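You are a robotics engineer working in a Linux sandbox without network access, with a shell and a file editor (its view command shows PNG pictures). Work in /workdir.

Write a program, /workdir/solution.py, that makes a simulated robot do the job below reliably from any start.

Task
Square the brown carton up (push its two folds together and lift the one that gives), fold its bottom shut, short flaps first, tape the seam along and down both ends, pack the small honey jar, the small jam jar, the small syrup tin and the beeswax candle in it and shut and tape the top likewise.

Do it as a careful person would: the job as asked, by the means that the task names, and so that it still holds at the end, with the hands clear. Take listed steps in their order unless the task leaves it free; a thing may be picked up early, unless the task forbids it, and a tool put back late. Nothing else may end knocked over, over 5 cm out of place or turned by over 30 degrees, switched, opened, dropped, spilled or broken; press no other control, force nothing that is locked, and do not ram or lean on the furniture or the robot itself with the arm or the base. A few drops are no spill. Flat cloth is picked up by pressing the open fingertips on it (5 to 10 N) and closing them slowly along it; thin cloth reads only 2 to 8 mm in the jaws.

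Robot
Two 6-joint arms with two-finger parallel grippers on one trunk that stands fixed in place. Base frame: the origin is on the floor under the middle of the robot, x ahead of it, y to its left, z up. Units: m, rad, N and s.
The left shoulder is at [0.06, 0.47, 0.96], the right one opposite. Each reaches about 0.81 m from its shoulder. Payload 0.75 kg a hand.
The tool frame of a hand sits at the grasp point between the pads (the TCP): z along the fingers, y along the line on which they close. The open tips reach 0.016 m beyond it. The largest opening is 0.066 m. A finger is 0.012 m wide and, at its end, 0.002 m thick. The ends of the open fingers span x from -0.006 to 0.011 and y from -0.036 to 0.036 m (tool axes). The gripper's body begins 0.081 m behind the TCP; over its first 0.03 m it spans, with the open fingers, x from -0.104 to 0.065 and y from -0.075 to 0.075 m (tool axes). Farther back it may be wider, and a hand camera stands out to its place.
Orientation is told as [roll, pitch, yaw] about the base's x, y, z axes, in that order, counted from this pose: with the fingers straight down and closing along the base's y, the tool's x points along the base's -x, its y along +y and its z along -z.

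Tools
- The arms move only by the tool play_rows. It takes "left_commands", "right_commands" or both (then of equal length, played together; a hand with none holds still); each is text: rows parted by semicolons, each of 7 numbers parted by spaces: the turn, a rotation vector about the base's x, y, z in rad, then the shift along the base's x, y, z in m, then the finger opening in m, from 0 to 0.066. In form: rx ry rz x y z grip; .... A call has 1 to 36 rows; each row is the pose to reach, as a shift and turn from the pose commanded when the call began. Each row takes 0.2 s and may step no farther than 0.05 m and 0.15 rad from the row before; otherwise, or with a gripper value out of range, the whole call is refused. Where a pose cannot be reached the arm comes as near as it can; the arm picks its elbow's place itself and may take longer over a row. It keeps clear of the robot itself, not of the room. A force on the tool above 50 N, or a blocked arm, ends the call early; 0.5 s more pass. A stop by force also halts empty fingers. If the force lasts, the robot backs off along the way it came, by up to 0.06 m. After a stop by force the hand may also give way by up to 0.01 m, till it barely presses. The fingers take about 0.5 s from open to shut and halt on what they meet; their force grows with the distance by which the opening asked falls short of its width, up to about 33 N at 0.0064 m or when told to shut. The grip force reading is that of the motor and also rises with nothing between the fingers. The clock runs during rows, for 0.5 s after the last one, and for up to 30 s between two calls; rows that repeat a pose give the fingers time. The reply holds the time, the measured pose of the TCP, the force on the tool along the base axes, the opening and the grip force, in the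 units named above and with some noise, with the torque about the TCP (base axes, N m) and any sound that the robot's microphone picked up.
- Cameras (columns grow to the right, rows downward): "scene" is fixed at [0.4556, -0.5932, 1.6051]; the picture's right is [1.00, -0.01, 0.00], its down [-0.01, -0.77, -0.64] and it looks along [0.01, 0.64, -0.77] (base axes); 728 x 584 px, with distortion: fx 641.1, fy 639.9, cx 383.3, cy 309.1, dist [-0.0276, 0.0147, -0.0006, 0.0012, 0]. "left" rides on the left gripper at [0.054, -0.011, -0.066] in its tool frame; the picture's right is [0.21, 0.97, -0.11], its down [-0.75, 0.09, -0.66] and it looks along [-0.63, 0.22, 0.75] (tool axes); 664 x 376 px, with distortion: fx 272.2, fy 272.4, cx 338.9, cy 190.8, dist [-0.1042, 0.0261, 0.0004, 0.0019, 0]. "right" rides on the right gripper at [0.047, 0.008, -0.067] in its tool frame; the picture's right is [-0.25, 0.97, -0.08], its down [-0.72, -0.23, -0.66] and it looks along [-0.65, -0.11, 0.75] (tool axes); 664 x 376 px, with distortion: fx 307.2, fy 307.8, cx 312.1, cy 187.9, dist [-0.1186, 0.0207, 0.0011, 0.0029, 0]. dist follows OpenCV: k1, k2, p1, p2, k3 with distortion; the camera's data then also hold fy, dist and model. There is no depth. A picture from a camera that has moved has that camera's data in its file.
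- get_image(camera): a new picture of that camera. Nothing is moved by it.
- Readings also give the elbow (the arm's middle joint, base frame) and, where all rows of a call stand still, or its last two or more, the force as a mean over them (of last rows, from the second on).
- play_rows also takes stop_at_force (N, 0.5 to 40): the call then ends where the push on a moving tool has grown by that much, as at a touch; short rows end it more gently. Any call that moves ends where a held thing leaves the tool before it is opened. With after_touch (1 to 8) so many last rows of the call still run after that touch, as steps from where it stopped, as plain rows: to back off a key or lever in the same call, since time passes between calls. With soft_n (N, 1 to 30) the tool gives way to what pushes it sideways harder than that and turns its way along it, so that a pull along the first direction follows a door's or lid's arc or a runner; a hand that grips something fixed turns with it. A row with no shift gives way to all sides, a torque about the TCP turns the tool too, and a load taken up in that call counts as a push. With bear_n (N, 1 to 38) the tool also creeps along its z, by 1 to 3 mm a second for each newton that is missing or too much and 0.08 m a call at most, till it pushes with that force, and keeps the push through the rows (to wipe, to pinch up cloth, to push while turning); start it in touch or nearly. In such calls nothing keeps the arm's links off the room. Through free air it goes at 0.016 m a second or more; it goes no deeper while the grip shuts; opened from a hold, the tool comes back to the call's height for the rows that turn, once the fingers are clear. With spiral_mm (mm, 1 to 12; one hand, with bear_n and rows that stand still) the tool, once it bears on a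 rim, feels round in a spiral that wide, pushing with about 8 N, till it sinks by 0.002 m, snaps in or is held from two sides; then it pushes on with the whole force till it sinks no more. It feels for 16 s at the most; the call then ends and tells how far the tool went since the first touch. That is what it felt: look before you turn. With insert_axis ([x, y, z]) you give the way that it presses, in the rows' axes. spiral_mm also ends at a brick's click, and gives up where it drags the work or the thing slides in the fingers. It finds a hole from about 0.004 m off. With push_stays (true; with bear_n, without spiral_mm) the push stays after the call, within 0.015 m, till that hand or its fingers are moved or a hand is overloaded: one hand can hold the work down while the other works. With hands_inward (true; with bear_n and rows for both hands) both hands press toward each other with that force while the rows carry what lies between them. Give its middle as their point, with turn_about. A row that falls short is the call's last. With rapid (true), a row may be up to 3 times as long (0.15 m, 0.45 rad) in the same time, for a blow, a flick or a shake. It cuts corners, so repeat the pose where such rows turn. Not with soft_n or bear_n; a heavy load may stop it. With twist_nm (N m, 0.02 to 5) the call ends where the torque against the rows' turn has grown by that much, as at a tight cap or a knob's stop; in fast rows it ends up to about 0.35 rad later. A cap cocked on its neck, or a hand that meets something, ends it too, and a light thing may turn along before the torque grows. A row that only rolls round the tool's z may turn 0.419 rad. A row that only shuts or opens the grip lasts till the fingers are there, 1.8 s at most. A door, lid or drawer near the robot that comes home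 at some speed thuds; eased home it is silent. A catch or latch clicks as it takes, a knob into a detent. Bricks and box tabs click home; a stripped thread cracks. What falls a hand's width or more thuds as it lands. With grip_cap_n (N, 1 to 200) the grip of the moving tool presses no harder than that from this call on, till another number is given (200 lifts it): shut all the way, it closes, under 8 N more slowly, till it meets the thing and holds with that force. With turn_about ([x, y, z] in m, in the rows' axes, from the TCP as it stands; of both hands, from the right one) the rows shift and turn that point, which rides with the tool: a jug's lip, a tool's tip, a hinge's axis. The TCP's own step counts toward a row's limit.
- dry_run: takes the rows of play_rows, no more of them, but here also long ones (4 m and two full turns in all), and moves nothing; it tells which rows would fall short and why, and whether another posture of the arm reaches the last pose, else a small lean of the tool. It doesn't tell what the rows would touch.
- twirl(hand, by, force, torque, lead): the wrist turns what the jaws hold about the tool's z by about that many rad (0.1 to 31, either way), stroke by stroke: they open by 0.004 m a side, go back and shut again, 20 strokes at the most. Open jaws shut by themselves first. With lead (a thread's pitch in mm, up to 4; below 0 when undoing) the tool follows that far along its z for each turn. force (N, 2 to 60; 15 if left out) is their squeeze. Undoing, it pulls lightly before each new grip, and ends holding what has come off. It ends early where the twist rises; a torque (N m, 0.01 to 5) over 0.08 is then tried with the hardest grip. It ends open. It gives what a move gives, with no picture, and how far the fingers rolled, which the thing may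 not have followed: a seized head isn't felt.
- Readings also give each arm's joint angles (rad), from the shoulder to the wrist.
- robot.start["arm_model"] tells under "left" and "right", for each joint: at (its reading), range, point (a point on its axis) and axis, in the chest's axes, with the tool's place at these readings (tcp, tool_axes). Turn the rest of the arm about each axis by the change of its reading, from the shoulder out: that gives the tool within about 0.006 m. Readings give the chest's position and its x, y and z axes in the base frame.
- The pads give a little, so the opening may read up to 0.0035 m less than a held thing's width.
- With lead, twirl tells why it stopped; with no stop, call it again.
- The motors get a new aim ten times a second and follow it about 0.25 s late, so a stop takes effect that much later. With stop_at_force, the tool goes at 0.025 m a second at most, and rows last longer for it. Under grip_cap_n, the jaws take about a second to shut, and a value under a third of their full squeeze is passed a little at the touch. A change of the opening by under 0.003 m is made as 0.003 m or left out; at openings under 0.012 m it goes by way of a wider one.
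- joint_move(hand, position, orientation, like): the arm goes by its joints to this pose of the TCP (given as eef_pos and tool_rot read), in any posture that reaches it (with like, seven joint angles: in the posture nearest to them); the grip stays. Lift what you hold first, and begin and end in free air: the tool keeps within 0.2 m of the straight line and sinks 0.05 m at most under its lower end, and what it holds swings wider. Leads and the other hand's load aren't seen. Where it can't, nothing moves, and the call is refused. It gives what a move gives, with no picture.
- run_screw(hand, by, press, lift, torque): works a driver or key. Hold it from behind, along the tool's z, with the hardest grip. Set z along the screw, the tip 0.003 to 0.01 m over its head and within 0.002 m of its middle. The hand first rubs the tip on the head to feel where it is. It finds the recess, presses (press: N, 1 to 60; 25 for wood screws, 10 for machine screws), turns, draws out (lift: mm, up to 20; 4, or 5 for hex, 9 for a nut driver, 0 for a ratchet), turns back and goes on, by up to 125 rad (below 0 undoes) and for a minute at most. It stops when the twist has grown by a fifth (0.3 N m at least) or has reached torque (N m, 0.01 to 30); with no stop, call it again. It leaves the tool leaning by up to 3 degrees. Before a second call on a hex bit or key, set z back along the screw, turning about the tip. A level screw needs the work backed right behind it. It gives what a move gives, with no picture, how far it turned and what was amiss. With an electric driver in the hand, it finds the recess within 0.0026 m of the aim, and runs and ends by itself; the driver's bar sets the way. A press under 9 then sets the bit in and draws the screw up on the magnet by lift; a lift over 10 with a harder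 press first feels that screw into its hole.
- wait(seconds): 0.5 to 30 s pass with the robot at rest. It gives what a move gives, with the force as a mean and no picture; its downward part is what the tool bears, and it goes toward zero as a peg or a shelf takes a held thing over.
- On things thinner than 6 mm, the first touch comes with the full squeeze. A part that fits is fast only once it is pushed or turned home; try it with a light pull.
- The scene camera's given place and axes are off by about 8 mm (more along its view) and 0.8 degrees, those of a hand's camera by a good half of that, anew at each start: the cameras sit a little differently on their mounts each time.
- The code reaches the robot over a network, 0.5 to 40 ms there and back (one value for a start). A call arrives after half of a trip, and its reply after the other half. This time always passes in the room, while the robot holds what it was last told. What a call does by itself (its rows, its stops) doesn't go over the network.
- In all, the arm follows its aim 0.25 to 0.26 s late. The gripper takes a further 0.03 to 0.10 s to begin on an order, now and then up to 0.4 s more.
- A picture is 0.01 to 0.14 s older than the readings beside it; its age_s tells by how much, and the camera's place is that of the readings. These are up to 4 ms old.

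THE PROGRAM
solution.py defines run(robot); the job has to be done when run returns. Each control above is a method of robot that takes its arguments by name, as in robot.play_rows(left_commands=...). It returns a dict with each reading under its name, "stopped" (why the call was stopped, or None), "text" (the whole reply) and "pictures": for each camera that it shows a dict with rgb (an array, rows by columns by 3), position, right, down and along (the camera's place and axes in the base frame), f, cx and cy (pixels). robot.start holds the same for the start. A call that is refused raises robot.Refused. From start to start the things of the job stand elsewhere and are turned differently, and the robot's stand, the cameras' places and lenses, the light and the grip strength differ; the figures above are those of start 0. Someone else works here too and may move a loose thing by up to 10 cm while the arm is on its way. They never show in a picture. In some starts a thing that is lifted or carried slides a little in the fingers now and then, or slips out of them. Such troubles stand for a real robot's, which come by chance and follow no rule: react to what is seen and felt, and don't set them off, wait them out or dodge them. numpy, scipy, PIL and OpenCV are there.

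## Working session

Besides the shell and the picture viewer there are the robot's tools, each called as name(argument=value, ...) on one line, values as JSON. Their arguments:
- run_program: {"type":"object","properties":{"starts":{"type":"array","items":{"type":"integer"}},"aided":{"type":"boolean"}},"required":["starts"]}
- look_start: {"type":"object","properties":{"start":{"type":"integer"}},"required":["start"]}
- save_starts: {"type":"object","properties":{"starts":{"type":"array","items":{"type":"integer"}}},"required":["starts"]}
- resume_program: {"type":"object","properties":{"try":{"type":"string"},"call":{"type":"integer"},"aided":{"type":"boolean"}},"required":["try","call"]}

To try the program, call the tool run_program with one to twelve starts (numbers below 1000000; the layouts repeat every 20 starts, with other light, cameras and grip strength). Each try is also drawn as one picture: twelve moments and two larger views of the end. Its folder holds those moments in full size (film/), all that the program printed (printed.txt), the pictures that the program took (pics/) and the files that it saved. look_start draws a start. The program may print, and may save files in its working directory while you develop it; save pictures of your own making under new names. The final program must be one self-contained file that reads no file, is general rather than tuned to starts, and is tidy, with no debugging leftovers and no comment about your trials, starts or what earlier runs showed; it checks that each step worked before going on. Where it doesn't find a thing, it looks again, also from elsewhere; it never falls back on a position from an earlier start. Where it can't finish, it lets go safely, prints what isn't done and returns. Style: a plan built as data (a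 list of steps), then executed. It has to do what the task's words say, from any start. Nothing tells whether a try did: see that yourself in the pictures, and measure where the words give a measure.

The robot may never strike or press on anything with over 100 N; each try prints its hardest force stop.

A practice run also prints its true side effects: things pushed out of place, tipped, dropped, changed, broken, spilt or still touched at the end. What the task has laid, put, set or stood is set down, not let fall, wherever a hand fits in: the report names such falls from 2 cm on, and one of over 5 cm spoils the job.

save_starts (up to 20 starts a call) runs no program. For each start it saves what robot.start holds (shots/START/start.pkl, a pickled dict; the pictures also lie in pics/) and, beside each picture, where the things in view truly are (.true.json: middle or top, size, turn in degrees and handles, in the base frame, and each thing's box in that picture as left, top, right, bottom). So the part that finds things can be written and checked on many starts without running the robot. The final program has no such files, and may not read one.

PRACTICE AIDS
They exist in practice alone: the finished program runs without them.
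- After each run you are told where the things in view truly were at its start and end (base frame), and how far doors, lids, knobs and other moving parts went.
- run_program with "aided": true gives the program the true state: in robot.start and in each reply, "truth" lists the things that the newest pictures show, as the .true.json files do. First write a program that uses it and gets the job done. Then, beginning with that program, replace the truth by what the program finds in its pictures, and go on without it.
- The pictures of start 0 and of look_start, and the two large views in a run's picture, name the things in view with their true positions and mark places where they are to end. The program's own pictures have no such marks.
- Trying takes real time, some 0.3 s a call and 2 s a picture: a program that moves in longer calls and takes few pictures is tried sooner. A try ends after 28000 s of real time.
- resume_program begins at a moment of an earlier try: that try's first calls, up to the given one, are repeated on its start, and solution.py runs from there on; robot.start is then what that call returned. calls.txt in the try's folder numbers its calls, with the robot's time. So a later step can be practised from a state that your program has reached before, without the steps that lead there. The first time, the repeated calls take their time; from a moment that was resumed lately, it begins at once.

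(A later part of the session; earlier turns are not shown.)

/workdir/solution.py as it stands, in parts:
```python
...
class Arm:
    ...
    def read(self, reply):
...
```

```bash
cd /workdir/dev; ./mkf; ./ck; cp ../solution.py old/final_f.py; wc ../solution.py; python3 -c "import ast;ast.parse(open('/workdir/solution.py').read())"; diff old/final_e.py old/final_f.py | head -300
```

```text
2542 lines; longest [120, 120, 120, 120, 120]
unused []
undefined set()
['print(f"Could not {name}: {trouble}")', 'print("Not done: " + "; ".join(step.name for step in undone) if undone else "The']
  2542  14975 125128 ../solution.py
465,467c465,466
< def learn_casts(views):
<     """The card is the one large patch of even light brown ahead of the robot; its tone tells each camera's cast."""
<     grid = lattice(np.arange(0.25, 0.65, 0.01), np.arange(-0.3, 0.3, 0.01), [TABLE_GUESS]).reshape(-1, 3)
---
> def match_casts(views, spots):
>     """Takes the commonest light brown on these spots for card, and sets each camera's cast by its tone."""
470c469
<         pixels = view.project(grid)
---
>         pixels = view.project(spots)
504a504,513
> def learn_casts(views):
>     """Learns the casts from all that lies ahead of the robot, and again from where most pictures then show the
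>     carton.
>     """
>     match_casts(views, lattice(np.arange(0.25, 0.65, 0.01), np.arange(-0.3, 0.3, 0.01), [TABLE_GUESS]))
>     _, place = rough_flat(views)
>     match_casts(views, table_frame(place) @ lattice(np.arange(-0.11, 0.11, 0.008),
>                                                     np.arange(-0.26, 0.09, 0.008), [0.01]))
> 
> 
685a695,697
>     def search(self, votes, allowed):
>         return search_postures(self, votes, allowed)
> 
700,702c712,714
<     weight, vantages = 4.4, [Pose((tilt / 700, 0, -0.08), spin(Y, tilt)) for tilt in (28, 21, 14, 0)]
<     is_round = False
<     handle, roller, plate = vec(-0.05, -0.0168, 0.029), vec(0.1415, -0.0505, 0.029), vec(0.1, -0.03, 0)
---
>     weight, is_round = 4.4, False
>     handle, tail = vec(-0.05, -0.0168, 0.029), vec(-0.105, -0.0168, 0.029)
>     roller, plate = vec(0.1415, -0.0505, 0.029), vec(0.1, -0.03, 0)
714a727,738
>         underside = Thing(self.name, [("red", 0.5, stroke((-0.145, 0.0168, 0.03), (-0.075, 0.0168, 0.03))),
>                                       ("yellow", 0.5, ring(0.045, 0.055, 0.037, -0.0095, 24)[15:22]),
>                                       ("red", -0.4, stroke((-0.04, 0.02, 0.055), (0.06, 0.02, 0.055)))], yaws=self.yaws)
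>         self.landings = {UPRIGHT: self, Pose(Z * 0.058, spin(X, 180)): underside}
> 
>     @property
>     def vantages(self):
>         return [Pose(vec(tilt / 700, 0, -0.08) * (1 + self.is_lying), spin(Y, tilt)) for tilt in (28, 21, 14, 0)]
> 
>     def search(self, votes, allowed):
>         return max(((*votes.search(self.landings[posture], allowed), posture) for posture in self.postures),
>                    key=lambda found: found[0])
718,719c742,743
<         return [(Pose(self.handle, aim(turn, 0, 180)) @ TIP, 0.022, abs(turn) / (5 if self.home else 20))
<                 for turn in (0, 6, -6, 11, -11)]
---
>         return [(Pose(self.tail if self.is_lying else self.handle, self.posture.R @ aim(turn, 0, 180)) @ TIP, 0.022,
>                  abs(turn) / (5 if self.home else 20)) for turn in (0, 6, -6, 11, -11)]
724a749,756
>     def laying(self, frame, height):
>         """The hand's way down from this height that lays the hanging gun at the frame. It trails the nose,
>         which would jam if pushed.
>         """
>         return [frame @ Pose(self.tail + vec(0.32 * (1 - math.sin(angle)), 0,
>                                              (height - self.tail[2]) * math.cos(angle)), aim(0, tilt)) @ TIP
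>                 for angle, tilt in zip(np.radians((0, 15, 30, 50, 70)), (30, 25, 20, 10, 0))]
> 
891,892c923
<     score, place, posture = search_postures(thing, votes,
<                                             allowed) if thing.postures else (*votes.search(thing, allowed), UPRIGHT)
---
>     score, place, posture = thing.search(votes, allowed) if thing.postures else (*votes.search(thing, allowed), UPRIGHT)
1659a1691,1692
> # The posture in which a gun that is held by its tail swings through to the fingers' other side.
> GUN_DANGLING = vec(0.0, -0.5, 2.2, 0, 0.3, 2.9)
2061c2094
<         right = self.right
---
>         right, gun = self.right, self.gun
2064c2097
<             ways = [way[1:] for way in self.grasps(self.gun) if way[1] is right]
---
>             ways = [way[1:] for way in self.grasps(gun) if way[1] is right]
2067c2100,2108
<             return ways[0]
---
>             return *ways[0], gun.is_lying and self.laying_place()
> 
>         for _ in range(3):
>             frame = self.pick(gun, grasp)[-1]
>             if not frame:
>                 self.go({right: [self.hoisted(right.goal + Z * -0.03)]}, step=0.01)
>                 return
>             self.turn_gun_up(frame)
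>         raise Trouble("the tape gun stays upturned")
2069,2070c2110,2136
<         self.pick(self.gun, grasp)
<         self.go({right: [self.hoisted(right.goal + Z * -0.03)]}, step=0.01)
---
>     def laying_place(self):
>         for frame in self.free_frames(self.gun, UPRIGHT, self.working_room()):
>             path = self.gun.laying(frame, 0.31)
>             if norm((path[0].p - self.right.shoulder)[:2]) < 0.6 and self.sweep(self.right, path)[0] > 0.2:
>                 return frame
>         raise Trouble("there is no room to turn the tape gun over")
> 
>     def turn_gun_up(self, frame):
>         """Lifts the upturned gun by its tail till it hangs, rolls it half round, stands it on its nose and lays
>         it down at the frame.
>         """
>         right, gun = self.right, self.gun
>         held = (Pose(gun.tail, DOWN) @ TIP).inv()
>         self.held[right] = gun, held, self.held[right][2]
>         right.bulk, right.load = carried(gun.balls, Pose(R=spin(Y, 90)) @ held), (gun.weight, np.zeros(3))
>         self.go({right: [right.goal + (Z * 0.25 + (right.shoulder - right.goal.p) * (0.2, 0.2, 0))]}, step=0.015)
>         self.travel(right, right.place(GUN_DANGLING))
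>         self.travel(right, gun.laying(frame, 0.31)[0])
>         for height in np.arange(0.285, 0.24, -0.005):
>             self.go({right: gun.laying(frame, height)[:1]}, step=0.005)
>             if right.pose.p[2] > right.goal.p[2] + 0.005:
>                 break
>         self.go({right: gun.laying(frame, height + 0.005)}, step=0.012)
>         self.put(right, frame + Z * 0.015)
>         gun.is_astray = True
>         self.release(right)
>         self.seek(gun, right, has_fallen=True)
```

run_program(starts=[980,981,982,983,984,985,986,987,988,989])

```text
start 980: the program ran to its end; ended at 396 s after 245 calls; force stops 0; side effects: none; picture: runs/154_start980/film.png
truly, at the start (base frame, m): brown carton middle [0.456, 0.081, 0.743], turned -80.0 degrees; small honey jar middle [0.403, 0.283, 0.775], turned 103.0 degrees; brown carton inside top [0.412, 0.074, 0.829], turned -80.0 degrees; small jam jar middle [0.425, -0.256, 0.772], turned 124.0 degrees; small syrup tin middle [0.517, 0.371, 0.776], turned 4.0 degrees; beeswax candle middle [0.571, -0.24, 0.769], turned -100.0 degrees; brown carton back bottom flap middle [0.392, -0.102, 0.753], turned to 0.0 degrees (shut 90.0, open 0.0); brown carton back wall middle [0.485, -0.086, 0.753], turned to 178.0 degrees (shut 90.0, open 0.0); brown carton left bottom flap middle [0.362, 0.101, 0.75], turned to 0.0 degrees (shut 90.0, open 0.0); brown carton left wall middle [0.451, 0.116, 0.75], turned to 2.0 degrees (shut 90.0, open 0.0); brown carton front bottom flap middle [0.364, 0.065, 0.743], turned to 0.0 degrees (shut 90.0, open 0.0); brown carton left top flap middle [0.539, 0.131, 0.75], turned to 0.0 degrees (shut 90.0, open 0.0); brown carton front top flap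 middle [0.549, 0.097, 0.743], turned to 0.0 degrees (shut 90.0, open 0.0); brown carton back top flap middle [0.577, -0.071, 0.753], turned to 0.0 degrees (shut 90.0, open 0.0)
truly, at the end (base frame, m): brown carton middle [0.33, -0.02, 0.877], turned -92.0 degrees; small honey jar middle [0.367, 0.434, 0.775], turned 103.0 degrees; brown carton inside top [0.417, -0.023, 0.922], turned -92.0 degrees; small jam jar middle [0.486, -0.361, 0.772], turned 124.0 degrees; small syrup tin middle [0.517, 0.371, 0.776], turned 4.0 degrees; beeswax candle middle [0.561, -0.303, 0.769], turned -100.0 degrees; brown carton right bottom flap middle [0.413, -0.151, 0.967], turned to 0.0 degrees (shut 90.0, open 0.0); brown carton right wall middle [0.413, -0.151, 0.877], turned to 85.8 degrees (shut 90.0, open 0.0); brown carton left wall middle [0.421, 0.093, 0.877], turned to 85.8 degrees (shut 90.0, open 0.0); brown carton right top flap middle [0.413, -0.151, 0.788], turned to 0.0 degrees (shut 90.0, open 0.0); brown carton left bottom flap middle [0.418, 0.069, 0.888], turned to 147.0 degrees (shut 90.0, open 0.0); brown carton front bottom flap middle [0.33, -0.02, 0.971], turned to 0.3 degrees (shut 90.0, open 0.0)
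truly, parts that move: brown carton back bottom flap turns from 90 (shut) to 0 (open) degrees: 0 at the start, -1 to 0.1 on the way, -0.5 at the end; brown carton back wall turns from 90 (shut) to 0 (open) degrees: 178 at the start, 83.2 to 178 on the way, 94.2 at the end; brown carton left bottom flap turns from 90 (shut) to 0 (open) degrees: 0 at the start, 0 to 149.9 on the way, 147 at the end; brown carton left wall turns from 90 (shut) to 0 (open) degrees: 2 at the start, 2 to 96.8 on the way, 85.8 at the end; brown carton front bottom flap turns from 90 (shut) to 0 (open) degrees: 0 at the start, 0 to 0.3 on the way, 0.3 at the end; brown carton left top flap turns from 90 (shut) to 0 (open) degrees: 0 at the start, 0 to 0 on the way, -0 at the end; brown carton front top flap turns from 90 (shut) to 0 (open) degrees: 0 at the start, 0 to 2.6 on the way, 0.9 at the end; brown carton back top flap turns from 90 (shut) to 0 (open) degrees: 0 at the start, -0.6 to 2.5 on the way, 2 at the end
Could not fold the bottom's first short flap: the left flap stands at 57 degrees
Could not fold the bottom's first short flap: the left flap stands at 67 degrees
Could not fold the bottom's first short flap: the left flap stands at 52 degrees
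Could not fold the bottom's first short flap: the left flap stands at 46 degrees
Could not fold the bottom's first short flap: the left flap stands at 8 degrees
Not done: fold the bottom's first short flap; fold the bottom's other flaps; tape the bottom; turn the carton over; bend the top's long flaps out; pack the honey jar; pack the jam jar; pack the syrup tin; pack the candle; fold the top's first short flap; fold the top's other flaps; tape the top; take the hands clear

start 981: the program ran to its end; ended at 1039 s after 505 calls; force stops 0; side effects: none; picture: runs/154_start981/film.png
truly, at the start (base frame, m): brown carton middle [0.487, 0.015, 0.733], turned -91.0 degrees; small honey jar middle [0.301, -0.303, 0.765], turned -161.0 degrees; brown carton inside top [0.443, 0.015, 0.819], turned -91.0 degrees; small jam jar middle [0.469, 0.222, 0.762], turned 89.0 degrees; small syrup tin middle [0.363, 0.241, 0.766], turned 18.0 degrees; beeswax candle middle [0.487, -0.315, 0.76], turned 67.0 degrees; brown carton back bottom flap middle [0.391, -0.154, 0.742], turned to 0.0 degrees (shut 90.0, open 0.0); brown carton left bottom flap middle [0.398, 0.051, 0.74], turned to 0.0 degrees (shut 90.0, open 0.0); brown carton back wall middle [0.485, -0.155, 0.742], turned to 178.0 degrees (shut 90.0, open 0.0); brown carton front bottom flap middle [0.394, 0.016, 0.733], turned to 0.0 degrees (shut 90.0, open 0.0); brown carton left wall middle [0.488, 0.05, 0.74], turned to 2.0 degrees (shut 90.0, open 0.0); brown carton back top flap middle [0.579, -0.156, 0.742], turned to 0.0 degrees (shut 90.0, open 0.0); brown carton left top flap middle [0.578, 0.049, 0.74], turned to 0.0 degrees (shut 90.0, open 0.0); brown carton front top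 flap middle [0.581, 0.013, 0.733], turned to 0.0 degrees (shut 90.0, open 0.0)
truly, at the end (base frame, m): brown carton middle [0.461, -0.01, 0.783], turned -46.0 degrees; red tape gun middle [0.506, -0.489, 0.76], turned -28.0 degrees; brown carton back wall middle [0.34, -0.134, 0.783], turned to 91.5 degrees (shut 90.0, open 0.0); brown carton back top flap middle [0.371, -0.104, 0.834], turned to 90.2 degrees (shut 90.0, open 0.0); brown carton right wall middle [0.486, -0.159, 0.783], turned to 88.5 degrees (shut 90.0, open 0.0)
truly, parts that move: brown carton back bottom flap turns from 90 (shut) to 0 (open) degrees: 0 at the start, -1.1 to 90.3 on the way, 90 at the end; brown carton left bottom flap turns from 90 (shut) to 0 (open) degrees: 0 at the start, 0 to 139.6 on the way, 89.7 at the end; brown carton back wall turns from 90 (shut) to 0 (open) degrees: 178 at the start, 84.8 to 178 on the way, 91.5 at the end; brown carton front bottom flap turns from 90 (shut) to 0 (open) degrees: 0 at the start, -0.2 to 90.3 on the way, 90 at the end; brown carton left wall turns from 90 (shut) to 0 (open) degrees: 2 at the start, 2 to 95.2 on the way, 88.5 at the end; brown carton back top flap turns from 90 (shut) to 0 (open) degrees: 0 at the start, -10.4 to 90.3 on the way, 90.2 at the end; brown carton left top flap turns from 90 (shut) to 0 (open) degrees: 0 at the start, 0 to 148.6 on the way, 90 at the end; brown carton front top flap turns from 90 (shut) to 0 (open) degrees: 0 at the start, -10.3 to 90.3 on the way, 90.3 at the end
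The job is done.

start 982: the program ran to its end; ended at 978 s after 478 calls; force stops 0; side effects: none; picture: runs/154_start982/film.png
truly, at the start (base frame, m): small honey jar middle [0.534, 0.169, 0.765], turned -66.0 degrees; brown carton inside top [0.365, 0.038, 0.819], turned -103.0 degrees; small jam jar middle [0.449, -0.395, 0.762], turned 15.0 degrees; small syrup tin middle [0.36, 0.229, 0.766], turned 24.0 degrees; beeswax candle middle [0.287, -0.338, 0.759], turned -17.0 degrees; brown carton back wall middle [0.37, -0.137, 0.742], turned to 178.0 degrees (shut 90.0, open 0.0); brown carton back bottom flap middle [0.279, -0.116, 0.742], turned to 0.0 degrees (shut 90.0, open 0.0); brown carton right wall middle [0.362, -0.172, 0.735], turned to 2.0 degrees (shut 90.0, open 0.0); brown carton right bottom flap middle [0.274, -0.151, 0.735], turned to -0.0 degrees (shut 90.0, open 0.0); brown carton back top flap middle [0.461, -0.159, 0.742], turned to 0.0 degrees (shut 90.0, open 0.0); brown carton left bottom flap middle [0.329, 0.083, 0.739], turned to 0.0 degrees (shut 90.0, open 0.0); brown carton right top flap middle [0.449, -0.192, 0.735], turned to -0.0 degrees (shut 90.0, open 0.0); brown carton front bottom flap middle [0.317, 0.05, 0.732], turned to 0.0 degrees (shut 90.0, open 0.0); brown carton left wall middle [0.417, 0.062, 0.739], turned to 2.0 degrees (shut 90.0, open 0.0); brown carton left top flap middle [0.504, 0.042, 0.739], turned to 0.0 degrees (shut 90.0, open 0.0); brown carton front top flap middle [0.5, 0.007, 0.732], turned to 0.0 degrees (shut 90.0, open 0.0)
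truly, at the end (base frame, m): brown carton middle [0.417, -0.021, 0.783], turned -52.0 degrees; red tape gun middle [0.364, -0.523, 0.76], turned -55.0 degrees; brown carton right top flap middle [0.399, -0.139, 0.83], turned to 90.0 degrees (shut 90.0, open 0.0); brown carton back top flap middle [0.318, -0.105, 0.834], turned to 90.2 degrees (shut 90.0, open 0.0); brown carton right wall middle [0.426, -0.172, 0.783], turned to 88.5 degrees (shut 90.0, open 0.0); brown carton back wall middle [0.284, -0.132, 0.783], turned to 91.5 degrees (shut 90.0, open 0.0)
truly, parts that move: brown carton back wall turns from 90 (shut) to 0 (open) degrees: 178 at the start, 79.8 to 178 on the way, 91.5 at the end; brown carton back bottom flap turns from 90 (shut) to 0 (open) degrees: 0 at the start, -1.8 to 90.3 on the way, 90 at the end; brown carton right wall turns from 90 (shut) to 0 (open) degrees: 2 at the start, 2 to 100.2 on the way, 88.5 at the end; brown carton right bottom flap turns from 90 (shut) to 0 (open) degrees: -0 at the start, -0 to 98.9 on the way, 89.7 at the end; brown carton back top flap turns from 90 (shut) to 0 (open) degrees: 0 at the start, -10.6 to 90.3 on the way, 90.2 at the end; brown carton left bottom flap turns from 90 (shut) to 0 (open) degrees: 0 at the start, 0 to 148.8 on the way, 89.7 at the end; brown carton right top flap turns from 90 (shut) to 0 (open) degrees: -0 at the start, -0 to 98.2 on the way, 90 at the end; brown carton front bottom flap turns from 90 (shut) to 0 (open) degrees: 0 at the start, -1.5 to 90.3 on the way, 90 at the end
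The job is done.

start 983: the program ran to its end; ended at 1016 s after 473 calls; force stops 0; side effects: none; picture: runs/154_start983/film.png
truly, at the start (base frame, m): brown carton middle [0.443, 0.155, 0.739], turned -91.0 degrees; small honey jar middle [0.548, -0.183, 0.772], turned 129.0 degrees; brown carton inside top [0.398, 0.155, 0.826], turned -91.0 degrees; small jam jar middle [0.333, 0.387, 0.769], turned -74.0 degrees; small syrup tin middle [0.559, 0.342, 0.773], turned 150.0 degrees; beeswax candle middle [0.485, -0.194, 0.767], turned 71.0 degrees; brown carton back bottom flap middle [0.346, -0.014, 0.749], turned to 0.0 degrees (shut 90.0, open 0.0); brown carton back wall middle [0.44, -0.015, 0.749], turned to 178.0 degrees (shut 90.0, open 0.0); brown carton back top flap middle [0.534, -0.017, 0.749], turned to 0.0 degrees (shut 90.0, open 0.0); brown carton front bottom flap middle [0.349, 0.156, 0.739], turned to 0.0 degrees (shut 90.0, open 0.0); brown carton left bottom flap middle [0.353, 0.191, 0.746], turned to 0.0 degrees (shut 90.0, open 0.0); brown carton left wall middle [0.443, 0.19, 0.746], turned to 2.0 degrees (shut 90.0, open 0.0); brown carton front top flap middle [0.537, 0.153, 0.739], turned to 0.0 degrees (shut 90.0, open 0.0); brown carton left top flap middle [0.533, 0.188, 0.746], turned to 0.0 degrees (shut 90.0, open 0.0); red tape gun middle [0.58, -0.313, 0.767], turned 22.0 degrees
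truly, at the end (base frame, m): brown carton middle [0.466, -0.007, 0.79], turned -47.0 degrees; brown carton back wall middle [0.339, -0.125, 0.79], turned to 90.0 degrees (shut 90.0, open 0.0); brown carton back top flap middle [0.37, -0.095, 0.84], turned to 90.2 degrees (shut 90.0, open 0.0); brown carton right top flap middle [0.456, -0.123, 0.837], turned to 90.0 degrees (shut 90.0, open 0.0); red tape gun middle [0.575, -0.31, 0.767], turned 28.0 degrees
truly, parts that move: brown carton back bottom flap turns from 90 (shut) to 0 (open) degrees: 0 at the start, -1.9 to 90.3 on the way, 90 at the end; brown carton back wall turns from 90 (shut) to 0 (open) degrees: 178 at the start, 82.3 to 178 on the way, 90 at the end; brown carton back top flap turns from 90 (shut) to 0 (open) degrees: 0 at the start, -11 to 90.3 on the way, 90.2 at the end; brown carton front bottom flap turns from 90 (shut) to 0 (open) degrees: 0 at the start, -1.1 to 90.3 on the way, 90 at the end; brown carton left bottom flap turns from 90 (shut) to 0 (open) degrees: 0 at the start, 0 to 148.6 on the way, 89.7 at the end; brown carton left wall turns from 90 (shut) to 0 (open) degrees: 2 at the start, 2 to 97.7 on the way, 90 at the end; brown carton front top flap turns from 90 (shut) to 0 (open) degrees: 0 at the start, -12.9 to 90.3 on the way, 90.3 at the end; brown carton left top flap turns from 90 (shut) to 0 (open) degrees: 0 at the start, -0.1 to 149.2 on the way, 90 at the end
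The job is done.

start 984: the program ran to its end; ended at 1029 s after 492 calls; force stops 0; side effects: none; picture: runs/154_start984/film.png
truly, at the start (base frame, m): brown carton middle [0.47, 0.139, 0.745], turned -92.0 degrees; small honey jar middle [0.519, -0.234, 0.778], turned -9.0 degrees; brown carton inside top [0.426, 0.141, 0.832], turned -92.0 degrees; small jam jar middle [0.287, 0.295, 0.775], turned -81.0 degrees; small syrup tin middle [0.471, 0.38, 0.779], turned 126.0 degrees; beeswax candle middle [0.35, -0.257, 0.773], turned 48.0 degrees; brown carton back bottom flap middle [0.37, -0.027, 0.755], turned to 0.0 degrees (shut 90.0, open 0.0); brown carton right bottom flap middle [0.372, -0.062, 0.748], turned to -0.0 degrees (shut 90.0, open 0.0); brown carton back wall middle [0.464, -0.031, 0.755], turned to 178.0 degrees (shut 90.0, open 0.0); brown carton right wall middle [0.462, -0.066, 0.748], turned to 2.0 degrees (shut 90.0, open 0.0); brown carton left wall middle [0.472, 0.174, 0.752], turned to 2.0 degrees (shut 90.0, open 0.0); brown carton left bottom flap middle [0.382, 0.178, 0.752], turned to 0.0 degrees (shut 90.0, open 0.0); brown carton back top flap middle [0.557, -0.034, 0.755], turned to 0.0 degrees (shut 90.0, open 0.0); brown carton right top flap middle [0.552, -0.069, 0.748], turned to -0.0 degrees (shut 90.0, open 0.0); brown carton left top flap middle [0.561, 0.171, 0.752], turned to 0.0 degrees (shut 90.0, open 0.0); brown carton front bottom flap middle [0.376, 0.143, 0.745], turned to 0.0 degrees (shut 90.0, open 0.0)
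truly, at the end (base frame, m): brown carton middle [0.467, -0.009, 0.796], turned -47.0 degrees; red tape gun middle [0.475, -0.41, 0.773], turned 22.0 degrees; brown carton back wall middle [0.341, -0.129, 0.796], turned to 90.9 degrees (shut 90.0, open 0.0); brown carton back top flap middle [0.373, -0.099, 0.847], turned to 90.2 degrees (shut 90.0, open 0.0); brown carton right top flap middle [0.457, -0.127, 0.843], turned to 90.0 degrees (shut 90.0, open 0.0); brown carton right wall middle [0.487, -0.158, 0.796], turned to 89.1 degrees (shut 90.0, open 0.0)
truly, parts that move: brown carton back bottom flap turns from 90 (shut) to 0 (open) degrees: 0 at the start, -1.1 to 90.3 on the way, 90 at the end; brown carton right bottom flap turns from 90 (shut) to 0 (open) degrees: -0 at the start, -0 to 101.1 on the way, 89.7 at the end; brown carton back wall turns from 90 (shut) to 0 (open) degrees: 178 at the start, 84.4 to 178 on the way, 90.9 at the end; brown carton right wall turns from 90 (shut) to 0 (open) degrees: 2 at the start, 2 to 95.6 on the way, 89.1 at the end; brown carton left wall turns from 90 (shut) to 0 (open) degrees: 2 at the start, 2 to 95.6 on the way, 89.1 at the end; brown carton left bottom flap turns from 90 (shut) to 0 (open) degrees: 0 at the start, 0 to 148.8 on the way, 89.7 at the end; brown carton back top flap turns from 90 (shut) to 0 (open) degrees: 0 at the start, -12 to 90.3 on the way, 90.2 at the end; brown carton right top flap turns from 90 (shut) to 0 (open) degrees: -0 at the start, -0 to 98.5 on the way, 90 at the end
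The job is done.

start 985: the program ran to its end; ended at 993 s after 482 calls; force stops 0; side effects: none; picture: runs/154_start985/film.png
truly, at the start (base frame, m): brown carton middle [0.454, -0.031, 0.742], turned -104.0 degrees; small honey jar middle [0.495, -0.432, 0.774], turned 9.0 degrees; brown carton inside top [0.411, -0.02, 0.829], turned -104.0 degrees; small jam jar middle [0.394, 0.175, 0.771], turned 138.0 degrees; small syrup tin middle [0.572, 0.195, 0.776], turned -62.0 degrees; beeswax candle middle [0.269, -0.387, 0.77], turned 114.0 degrees; brown carton left bottom flap middle [0.375, 0.025, 0.749], turned to 0.0 degrees (shut 90.0, open 0.0); brown carton front bottom flap middle [0.363, -0.008, 0.742], turned to 0.0 degrees (shut 90.0, open 0.0); brown carton left wall middle [0.463, 0.003, 0.749], turned to 2.0 degrees (shut 90.0, open 0.0); brown carton left top flap middle [0.55, -0.019, 0.749], turned to 0.0 degrees (shut 90.0, open 0.0); brown carton front top flap middle [0.545, -0.054, 0.742], turned to 0.0 degrees (shut 90.0, open 0.0); brown carton back bottom flap middle [0.321, -0.173, 0.752], turned to 0.0 degrees (shut 90.0, open 0.0); brown carton back wall middle [0.412, -0.196, 0.752], turned to 178.0 degrees (shut 90.0, open 0.0); brown carton back top flap middle [0.503, -0.219, 0.752], turned to 0.0 degrees (shut 90.0, open 0.0)
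truly, at the end (base frame, m): brown carton middle [0.456, -0.011, 0.792], turned -48.0 degrees; red tape gun middle [0.391, -0.537, 0.769], turned -35.0 degrees; brown carton back top flap middle [0.361, -0.1, 0.843], turned to 90.2 degrees (shut 90.0, open 0.0); brown carton back wall middle [0.328, -0.129, 0.792], turned to 91.1 degrees (shut 90.0, open 0.0); brown carton right wall middle [0.473, -0.16, 0.792], turned to 88.9 degrees (shut 90.0, open 0.0)
truly, parts that move: brown carton left bottom flap turns from 90 (shut) to 0 (open) degrees: 0 at the start, 0 to 145.1 on the way, 89.7 at the end; brown carton front bottom flap turns from 90 (shut) to 0 (open) degrees: 0 at the start, -0.1 to 90.3 on the way, 90 at the end; brown carton left wall turns from 90 (shut) to 0 (open) degrees: 2 at the start, 2 to 94.7 on the way, 88.9 at the end; brown carton left top flap turns from 90 (shut) to 0 (open) degrees: 0 at the start, 0 to 148.9 on the way, 90 at the end; brown carton front top flap turns from 90 (shut) to 0 (open) degrees: 0 at the start, -12.2 to 90.3 on the way, 90.3 at the end; brown carton back bottom flap turns from 90 (shut) to 0 (open) degrees: 0 at the start, -1 to 90.3 on the way, 90 at the end; brown carton back wall turns from 90 (shut) to 0 (open) degrees: 178 at the start, 85.3 to 178 on the way, 91.1 at the end; brown carton back top flap turns from 90 (shut) to 0 (open) degrees: 0 at the start, -10.9 to 90.3 on the way, 90.2 at the end
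The job is done.

start 986: the program ran to its end; ended at 995 s after 477 calls; force stops 0; side effects: none; picture: runs/154_start986/film.png
truly, at the start (base frame, m): brown carton middle [0.445, 0.125, 0.74], turned -86.0 degrees; small honey jar middle [0.679, -0.189, 0.773], turned 143.0 degrees; brown carton inside top [0.4, 0.122, 0.827], turned -86.0 degrees; small jam jar middle [0.532, -0.221, 0.77], turned 24.0 degrees; small syrup tin middle [0.412, 0.323, 0.774], turned 88.0 degrees; beeswax candle middle [0.334, 0.426, 0.768], turned -19.0 degrees; brown carton back bottom flap middle [0.363, -0.051, 0.75], turned to 0.0 degrees (shut 90.0, open 0.0); brown carton right bottom flap middle [0.369, -0.086, 0.743], turned to -0.0 degrees (shut 90.0, open 0.0); brown carton back wall middle [0.457, -0.045, 0.75], turned to 178.0 degrees (shut 90.0, open 0.0); brown carton right wall middle [0.459, -0.08, 0.743], turned to 2.0 degrees (shut 90.0, open 0.0); brown carton left bottom flap middle [0.352, 0.153, 0.747], turned to 0.0 degrees (shut 90.0, open 0.0); brown carton back top flap middle [0.55, -0.038, 0.75], turned to 0.0 degrees (shut 90.0, open 0.0); brown carton right top flap middle [0.549, -0.073, 0.743], turned to -0.0 degrees (shut 90.0, open 0.0); brown carton front bottom flap middle [0.351, 0.118, 0.74], turned to 0.0 degrees (shut 90.0, open 0.0); brown carton left wall middle [0.442, 0.16, 0.747], turned to 2.0 degrees (shut 90.0, open 0.0); brown carton left top flap middle [0.532, 0.166, 0.747], turned to 0.0 degrees (shut 90.0, open 0.0)
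truly, at the end (base frame, m): brown carton middle [0.469, -0.003, 0.791], turned -47.0 degrees; brown carton back wall middle [0.343, -0.123, 0.791], turned to 90.4 degrees (shut 90.0, open 0.0); brown carton back top flap middle [0.374, -0.093, 0.841], turned to 90.2 degrees (shut 90.0, open 0.0); brown carton right top flap middle [0.459, -0.121, 0.838], turned to 90.0 degrees (shut 90.0, open 0.0); brown carton right wall middle [0.489, -0.152, 0.791], turned to 89.6 degrees (shut 90.0, open 0.0); red tape gun middle [0.586, -0.349, 0.768], turned -23.0 degrees
truly, parts that move: brown carton back bottom flap turns from 90 (shut) to 0 (open) degrees: 0 at the start, -1.1 to 90.3 on the way, 90 at the end; brown carton right bottom flap turns from 90 (shut) to 0 (open) degrees: -0 at the start, -0 to 98.9 on the way, 89.7 at the end; brown carton back wall turns from 90 (shut) to 0 (open) degrees: 178 at the start, 77.4 to 178 on the way, 90.4 at the end; brown carton right wall turns from 90 (shut) to 0 (open) degrees: 2 at the start, 2 to 102.6 on the way, 89.6 at the end; brown carton left bottom flap turns from 90 (shut) to 0 (open) degrees: 0 at the start, 0 to 148.6 on the way, 89.7 at the end; brown carton back top flap turns from 90 (shut) to 0 (open) degrees: 0 at the start, -10.9 to 90.3 on the way, 90.2 at the end; brown carton right top flap turns from 90 (shut) to 0 (open) degrees: -0 at the start, -0 to 98.7 on the way, 90 at the end; brown carton front bottom flap turns from 90 (shut) to 0 (open) degrees: 0 at the start, -1.5 to 90.3 on the way, 90 at the end
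The job is done.

start 987: the program ran to its end; ended at 949 s after 464 calls; force stops 0; side effects: none; picture: runs/154_start987/film.png
truly, at the start (base frame, m): small honey jar middle [0.351, 0.247, 0.775], turned -174.0 degrees; brown carton inside top [0.392, 0.017, 0.829], turned -102.0 degrees; small jam jar middle [0.483, 0.26, 0.772], turned 170.0 degrees; small syrup tin middle [0.303, -0.389, 0.776], turned 125.0 degrees; beeswax candle middle [0.565, -0.293, 0.77], turned 32.0 degrees; brown carton back bottom flap middle [0.308, -0.139, 0.752], turned to 0.0 degrees (shut 90.0, open 0.0); brown carton back wall middle [0.4, -0.158, 0.752], turned to 178.0 degrees (shut 90.0, open 0.0); brown carton right bottom flap middle [0.305, -0.174, 0.746], turned to -0.0 degrees (shut 90.0, open 0.0); brown carton right wall middle [0.393, -0.193, 0.746], turned to 2.0 degrees (shut 90.0, open 0.0); brown carton back top flap middle [0.492, -0.178, 0.752], turned to 0.0 degrees (shut 90.0, open 0.0); brown carton right top flap middle [0.481, -0.211, 0.746], turned to -0.0 degrees (shut 90.0, open 0.0); brown carton front bottom flap middle [0.343, 0.027, 0.743], turned to 0.0 degrees (shut 90.0, open 0.0); brown carton left bottom flap middle [0.354, 0.061, 0.75], turned to 0.0 degrees (shut 90.0, open 0.0); brown carton left wall middle [0.442, 0.042, 0.75], turned to 2.0 degrees (shut 90.0, open 0.0); brown carton front top flap middle [0.527, -0.011, 0.743], turned to 0.0 degrees (shut 90.0, open 0.0); brown carton left top flap middle [0.53, 0.024, 0.75], turned to 0.0 degrees (shut 90.0, open 0.0)
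truly, at the end (base frame, m): brown carton middle [0.475, -0.004, 0.793], turned -46.0 degrees; red tape gun middle [0.518, -0.477, 0.77], turned -62.0 degrees; brown carton back wall middle [0.352, -0.127, 0.793], turned to 91.2 degrees (shut 90.0, open 0.0); brown carton back top flap middle [0.383, -0.097, 0.844], turned to 90.2 degrees (shut 90.0, open 0.0); brown carton right top flap middle [0.467, -0.123, 0.84], turned to 90.0 degrees (shut 90.0, open 0.0); brown carton right wall middle [0.498, -0.154, 0.793], turned to 88.8 degrees (shut 90.0, open 0.0)
truly, parts that move: brown carton back bottom flap turns from 90 (shut) to 0 (open) degrees: 0 at the start, -1.9 to 90.3 on the way, 90 at the end; brown carton back wall turns from 90 (shut) to 0 (open) degrees: 178 at the start, 83.3 to 178 on the way, 91.2 at the end; brown carton right bottom flap turns from 90 (shut) to 0 (open) degrees: -0 at the start, -0 to 99.3 on the way, 89.7 at the end; brown carton right wall turns from 90 (shut) to 0 (open) degrees: 2 at the start, 2 to 96.7 on the way, 88.8 at the end; brown carton back top flap turns from 90 (shut) to 0 (open) degrees: 0 at the start, -11 to 90.3 on the way, 90.2 at the end; brown carton right top flap turns from 90 (shut) to 0 (open) degrees: -0 at the start, -0 to 100 on the way, 90 at the end; brown carton front bottom flap turns from 90 (shut) to 0 (open) degrees: 0 at the start, -1.5 to 90.3 on the way, 90 at the end; brown carton left bottom flap turns from 90 (shut) to 0 (open) degrees: 0 at the start, 0 to 143.6 on the way, 89.7 at the end
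The job is done.

start 988: the program ran to its end; ended at 1015 s after 474 calls; force stops 0; side effects: none; picture: runs/154_start988/film.png
truly, at the start (base frame, m): brown carton middle [0.453, 0.035, 0.733], turned -101.0 degrees; small honey jar middle [0.37, -0.324, 0.765], turned -25.0 degrees; brown carton inside top [0.41, 0.044, 0.82], turned -101.0 degrees; small jam jar middle [0.614, 0.293, 0.762], turned -13.0 degrees; small syrup tin middle [0.603, 0.22, 0.767], turned 33.0 degrees; beeswax candle middle [0.602, -0.31, 0.76], turned -23.0 degrees; brown carton back bottom flap middle [0.329, -0.114, 0.743], turned to 0.0 degrees (shut 90.0, open 0.0); brown carton back wall middle [0.422, -0.131, 0.743], turned to 178.0 degrees (shut 90.0, open 0.0); brown carton back top flap middle [0.514, -0.149, 0.743], turned to 0.0 degrees (shut 90.0, open 0.0); brown carton front bottom flap middle [0.361, 0.053, 0.733], turned to 0.0 degrees (shut 90.0, open 0.0); brown carton left bottom flap middle [0.372, 0.087, 0.74], turned to 0.0 degrees (shut 90.0, open 0.0); brown carton left wall middle [0.46, 0.07, 0.74], turned to 2.0 degrees (shut 90.0, open 0.0); brown carton front top flap middle [0.546, 0.018, 0.733], turned to 0.0 degrees (shut 90.0, open 0.0); brown carton left top flap middle [0.548, 0.053, 0.74], turned to 0.0 degrees (shut 90.0, open 0.0); red tape gun middle [0.451, -0.45, 0.76], turned 31.0 degrees
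truly, at the end (base frame, m): brown carton middle [0.464, -0.008, 0.784], turned -46.0 degrees; red tape gun middle [0.448, -0.451, 0.76], turned 28.0 degrees; brown carton back wall middle [0.341, -0.131, 0.784], turned to 91.5 degrees (shut 90.0, open 0.0); brown carton back top flap middle [0.372, -0.101, 0.834], turned to 90.2 degrees (shut 90.0, open 0.0); brown carton right top flap middle [0.456, -0.127, 0.83], turned to 90.0 degrees (shut 90.0, open 0.0); brown carton right wall middle [0.487, -0.158, 0.784], turned to 88.5 degrees (shut 90.0, open 0.0)
truly, parts that move: brown carton back bottom flap turns from 90 (shut) to 0 (open) degrees: 0 at the start, -2.4 to 90.3 on the way, 90 at the end; brown carton back wall turns from 90 (shut) to 0 (open) degrees: 178 at the start, 82.6 to 178 on the way, 91.5 at the end; brown carton back top flap turns from 90 (shut) to 0 (open) degrees: 0 at the start, -11.5 to 90.3 on the way, 90.2 at the end; brown carton front bottom flap turns from 90 (shut) to 0 (open) degrees: 0 at the start, -1.5 to 90.3 on the way, 90 at the end; brown carton left bottom flap turns from 90 (shut) to 0 (open) degrees: 0 at the start, 0 to 143 on the way, 89.7 at the end; brown carton left wall turns from 90 (shut) to 0 (open) degrees: 2 at the start, 2 to 97.4 on the way, 88.5 at the end; brown carton front top flap turns from 90 (shut) to 0 (open) degrees: 0 at the start, -13.3 to 90.3 on the way, 90.3 at the end; brown carton left top flap turns from 90 (shut) to 0 (open) degrees: 0 at the start, 0 to 149.2 on the way, 90 at the end
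The job is done.

start 989: the program ran to its end; ended at 966 s after 468 calls; force stops 0; side effects: none; picture: runs/154_start989/film.png
truly, at the start (base frame, m): brown carton middle [0.429, 0.01, 0.743], turned -112.0 degrees; small honey jar middle [0.387, 0.233, 0.775], turned -74.0 degrees; brown carton inside top [0.387, 0.027, 0.829], turned -112.0 degrees; small jam jar middle [0.466, 0.24, 0.772], turned -72.0 degrees; small syrup tin middle [0.367, -0.34, 0.776], turned -41.0 degrees; beeswax candle middle [0.488, -0.382, 0.771], turned 66.0 degrees; brown carton back wall middle [0.364, -0.147, 0.752], turned to 178.0 degrees (shut 90.0, open 0.0); brown carton back bottom flap middle [0.277, -0.111, 0.752], turned to 0.0 degrees (shut 90.0, open 0.0); brown carton back top flap middle [0.451, -0.183, 0.752], turned to 0.0 degrees (shut 90.0, open 0.0); brown carton left bottom flap middle [0.359, 0.077, 0.749], turned to 0.0 degrees (shut 90.0, open 0.0); brown carton front bottom flap middle [0.342, 0.046, 0.743], turned to 0.0 degrees (shut 90.0, open 0.0); brown carton left wall middle [0.442, 0.042, 0.749], turned to 2.0 degrees (shut 90.0, open 0.0); brown carton front top flap middle [0.515, -0.026, 0.743], turned to 0.0 degrees (shut 90.0, open 0.0); brown carton left top flap middle [0.525, 0.008, 0.749], turned to 0.0 degrees (shut 90.0, open 0.0)
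truly, at the end (base frame, m): brown carton middle [0.413, -0.017, 0.793], turned -52.0 degrees; red tape gun middle [0.479, -0.529, 0.77], turned -53.0 degrees; brown carton right top flap middle [0.393, -0.132, 0.84], turned to 90.0 degrees (shut 90.0, open 0.0); brown carton right wall middle [0.419, -0.167, 0.793], turned to 90.0 degrees (shut 90.0, open 0.0); brown carton back top flap middle [0.31, -0.097, 0.844], turned to 90.2 degrees (shut 90.0, open 0.0); brown carton back wall middle [0.276, -0.123, 0.793], turned to 90.0 degrees (shut 90.0, open 0.0)
truly, parts that move: brown carton back wall turns from 90 (shut) to 0 (open) degrees: 178 at the start, 81.7 to 178 on the way, 90 at the end; brown carton back bottom flap turns from 90 (shut) to 0 (open) degrees: 0 at the start, -1.6 to 90.3 on the way, 90 at the end; brown carton back top flap turns from 90 (shut) to 0 (open) degrees: 0 at the start, -10.4 to 90.3 on the way, 90.2 at the end; brown carton left bottom flap turns from 90 (shut) to 0 (open) degrees: 0 at the start, 0 to 148.7 on the way, 89.7 at the end; brown carton front bottom flap turns from 90 (shut) to 0 (open) degrees: 0 at the start, -0.3 to 90.3 on the way, 90 at the end; brown carton left wall turns from 90 (shut) to 0 (open) degrees: 2 at the start, 2 to 98.3 on the way, 90 at the end; brown carton front top flap turns from 90 (shut) to 0 (open) degrees: 0 at the start, -10.6 to 90.3 on the way, 90.3 at the end; brown carton left top flap turns from 90 (shut) to 0 (open) degrees: 0 at the start, 0 to 149.3 on the way, 90 at the end
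The job is done.
```

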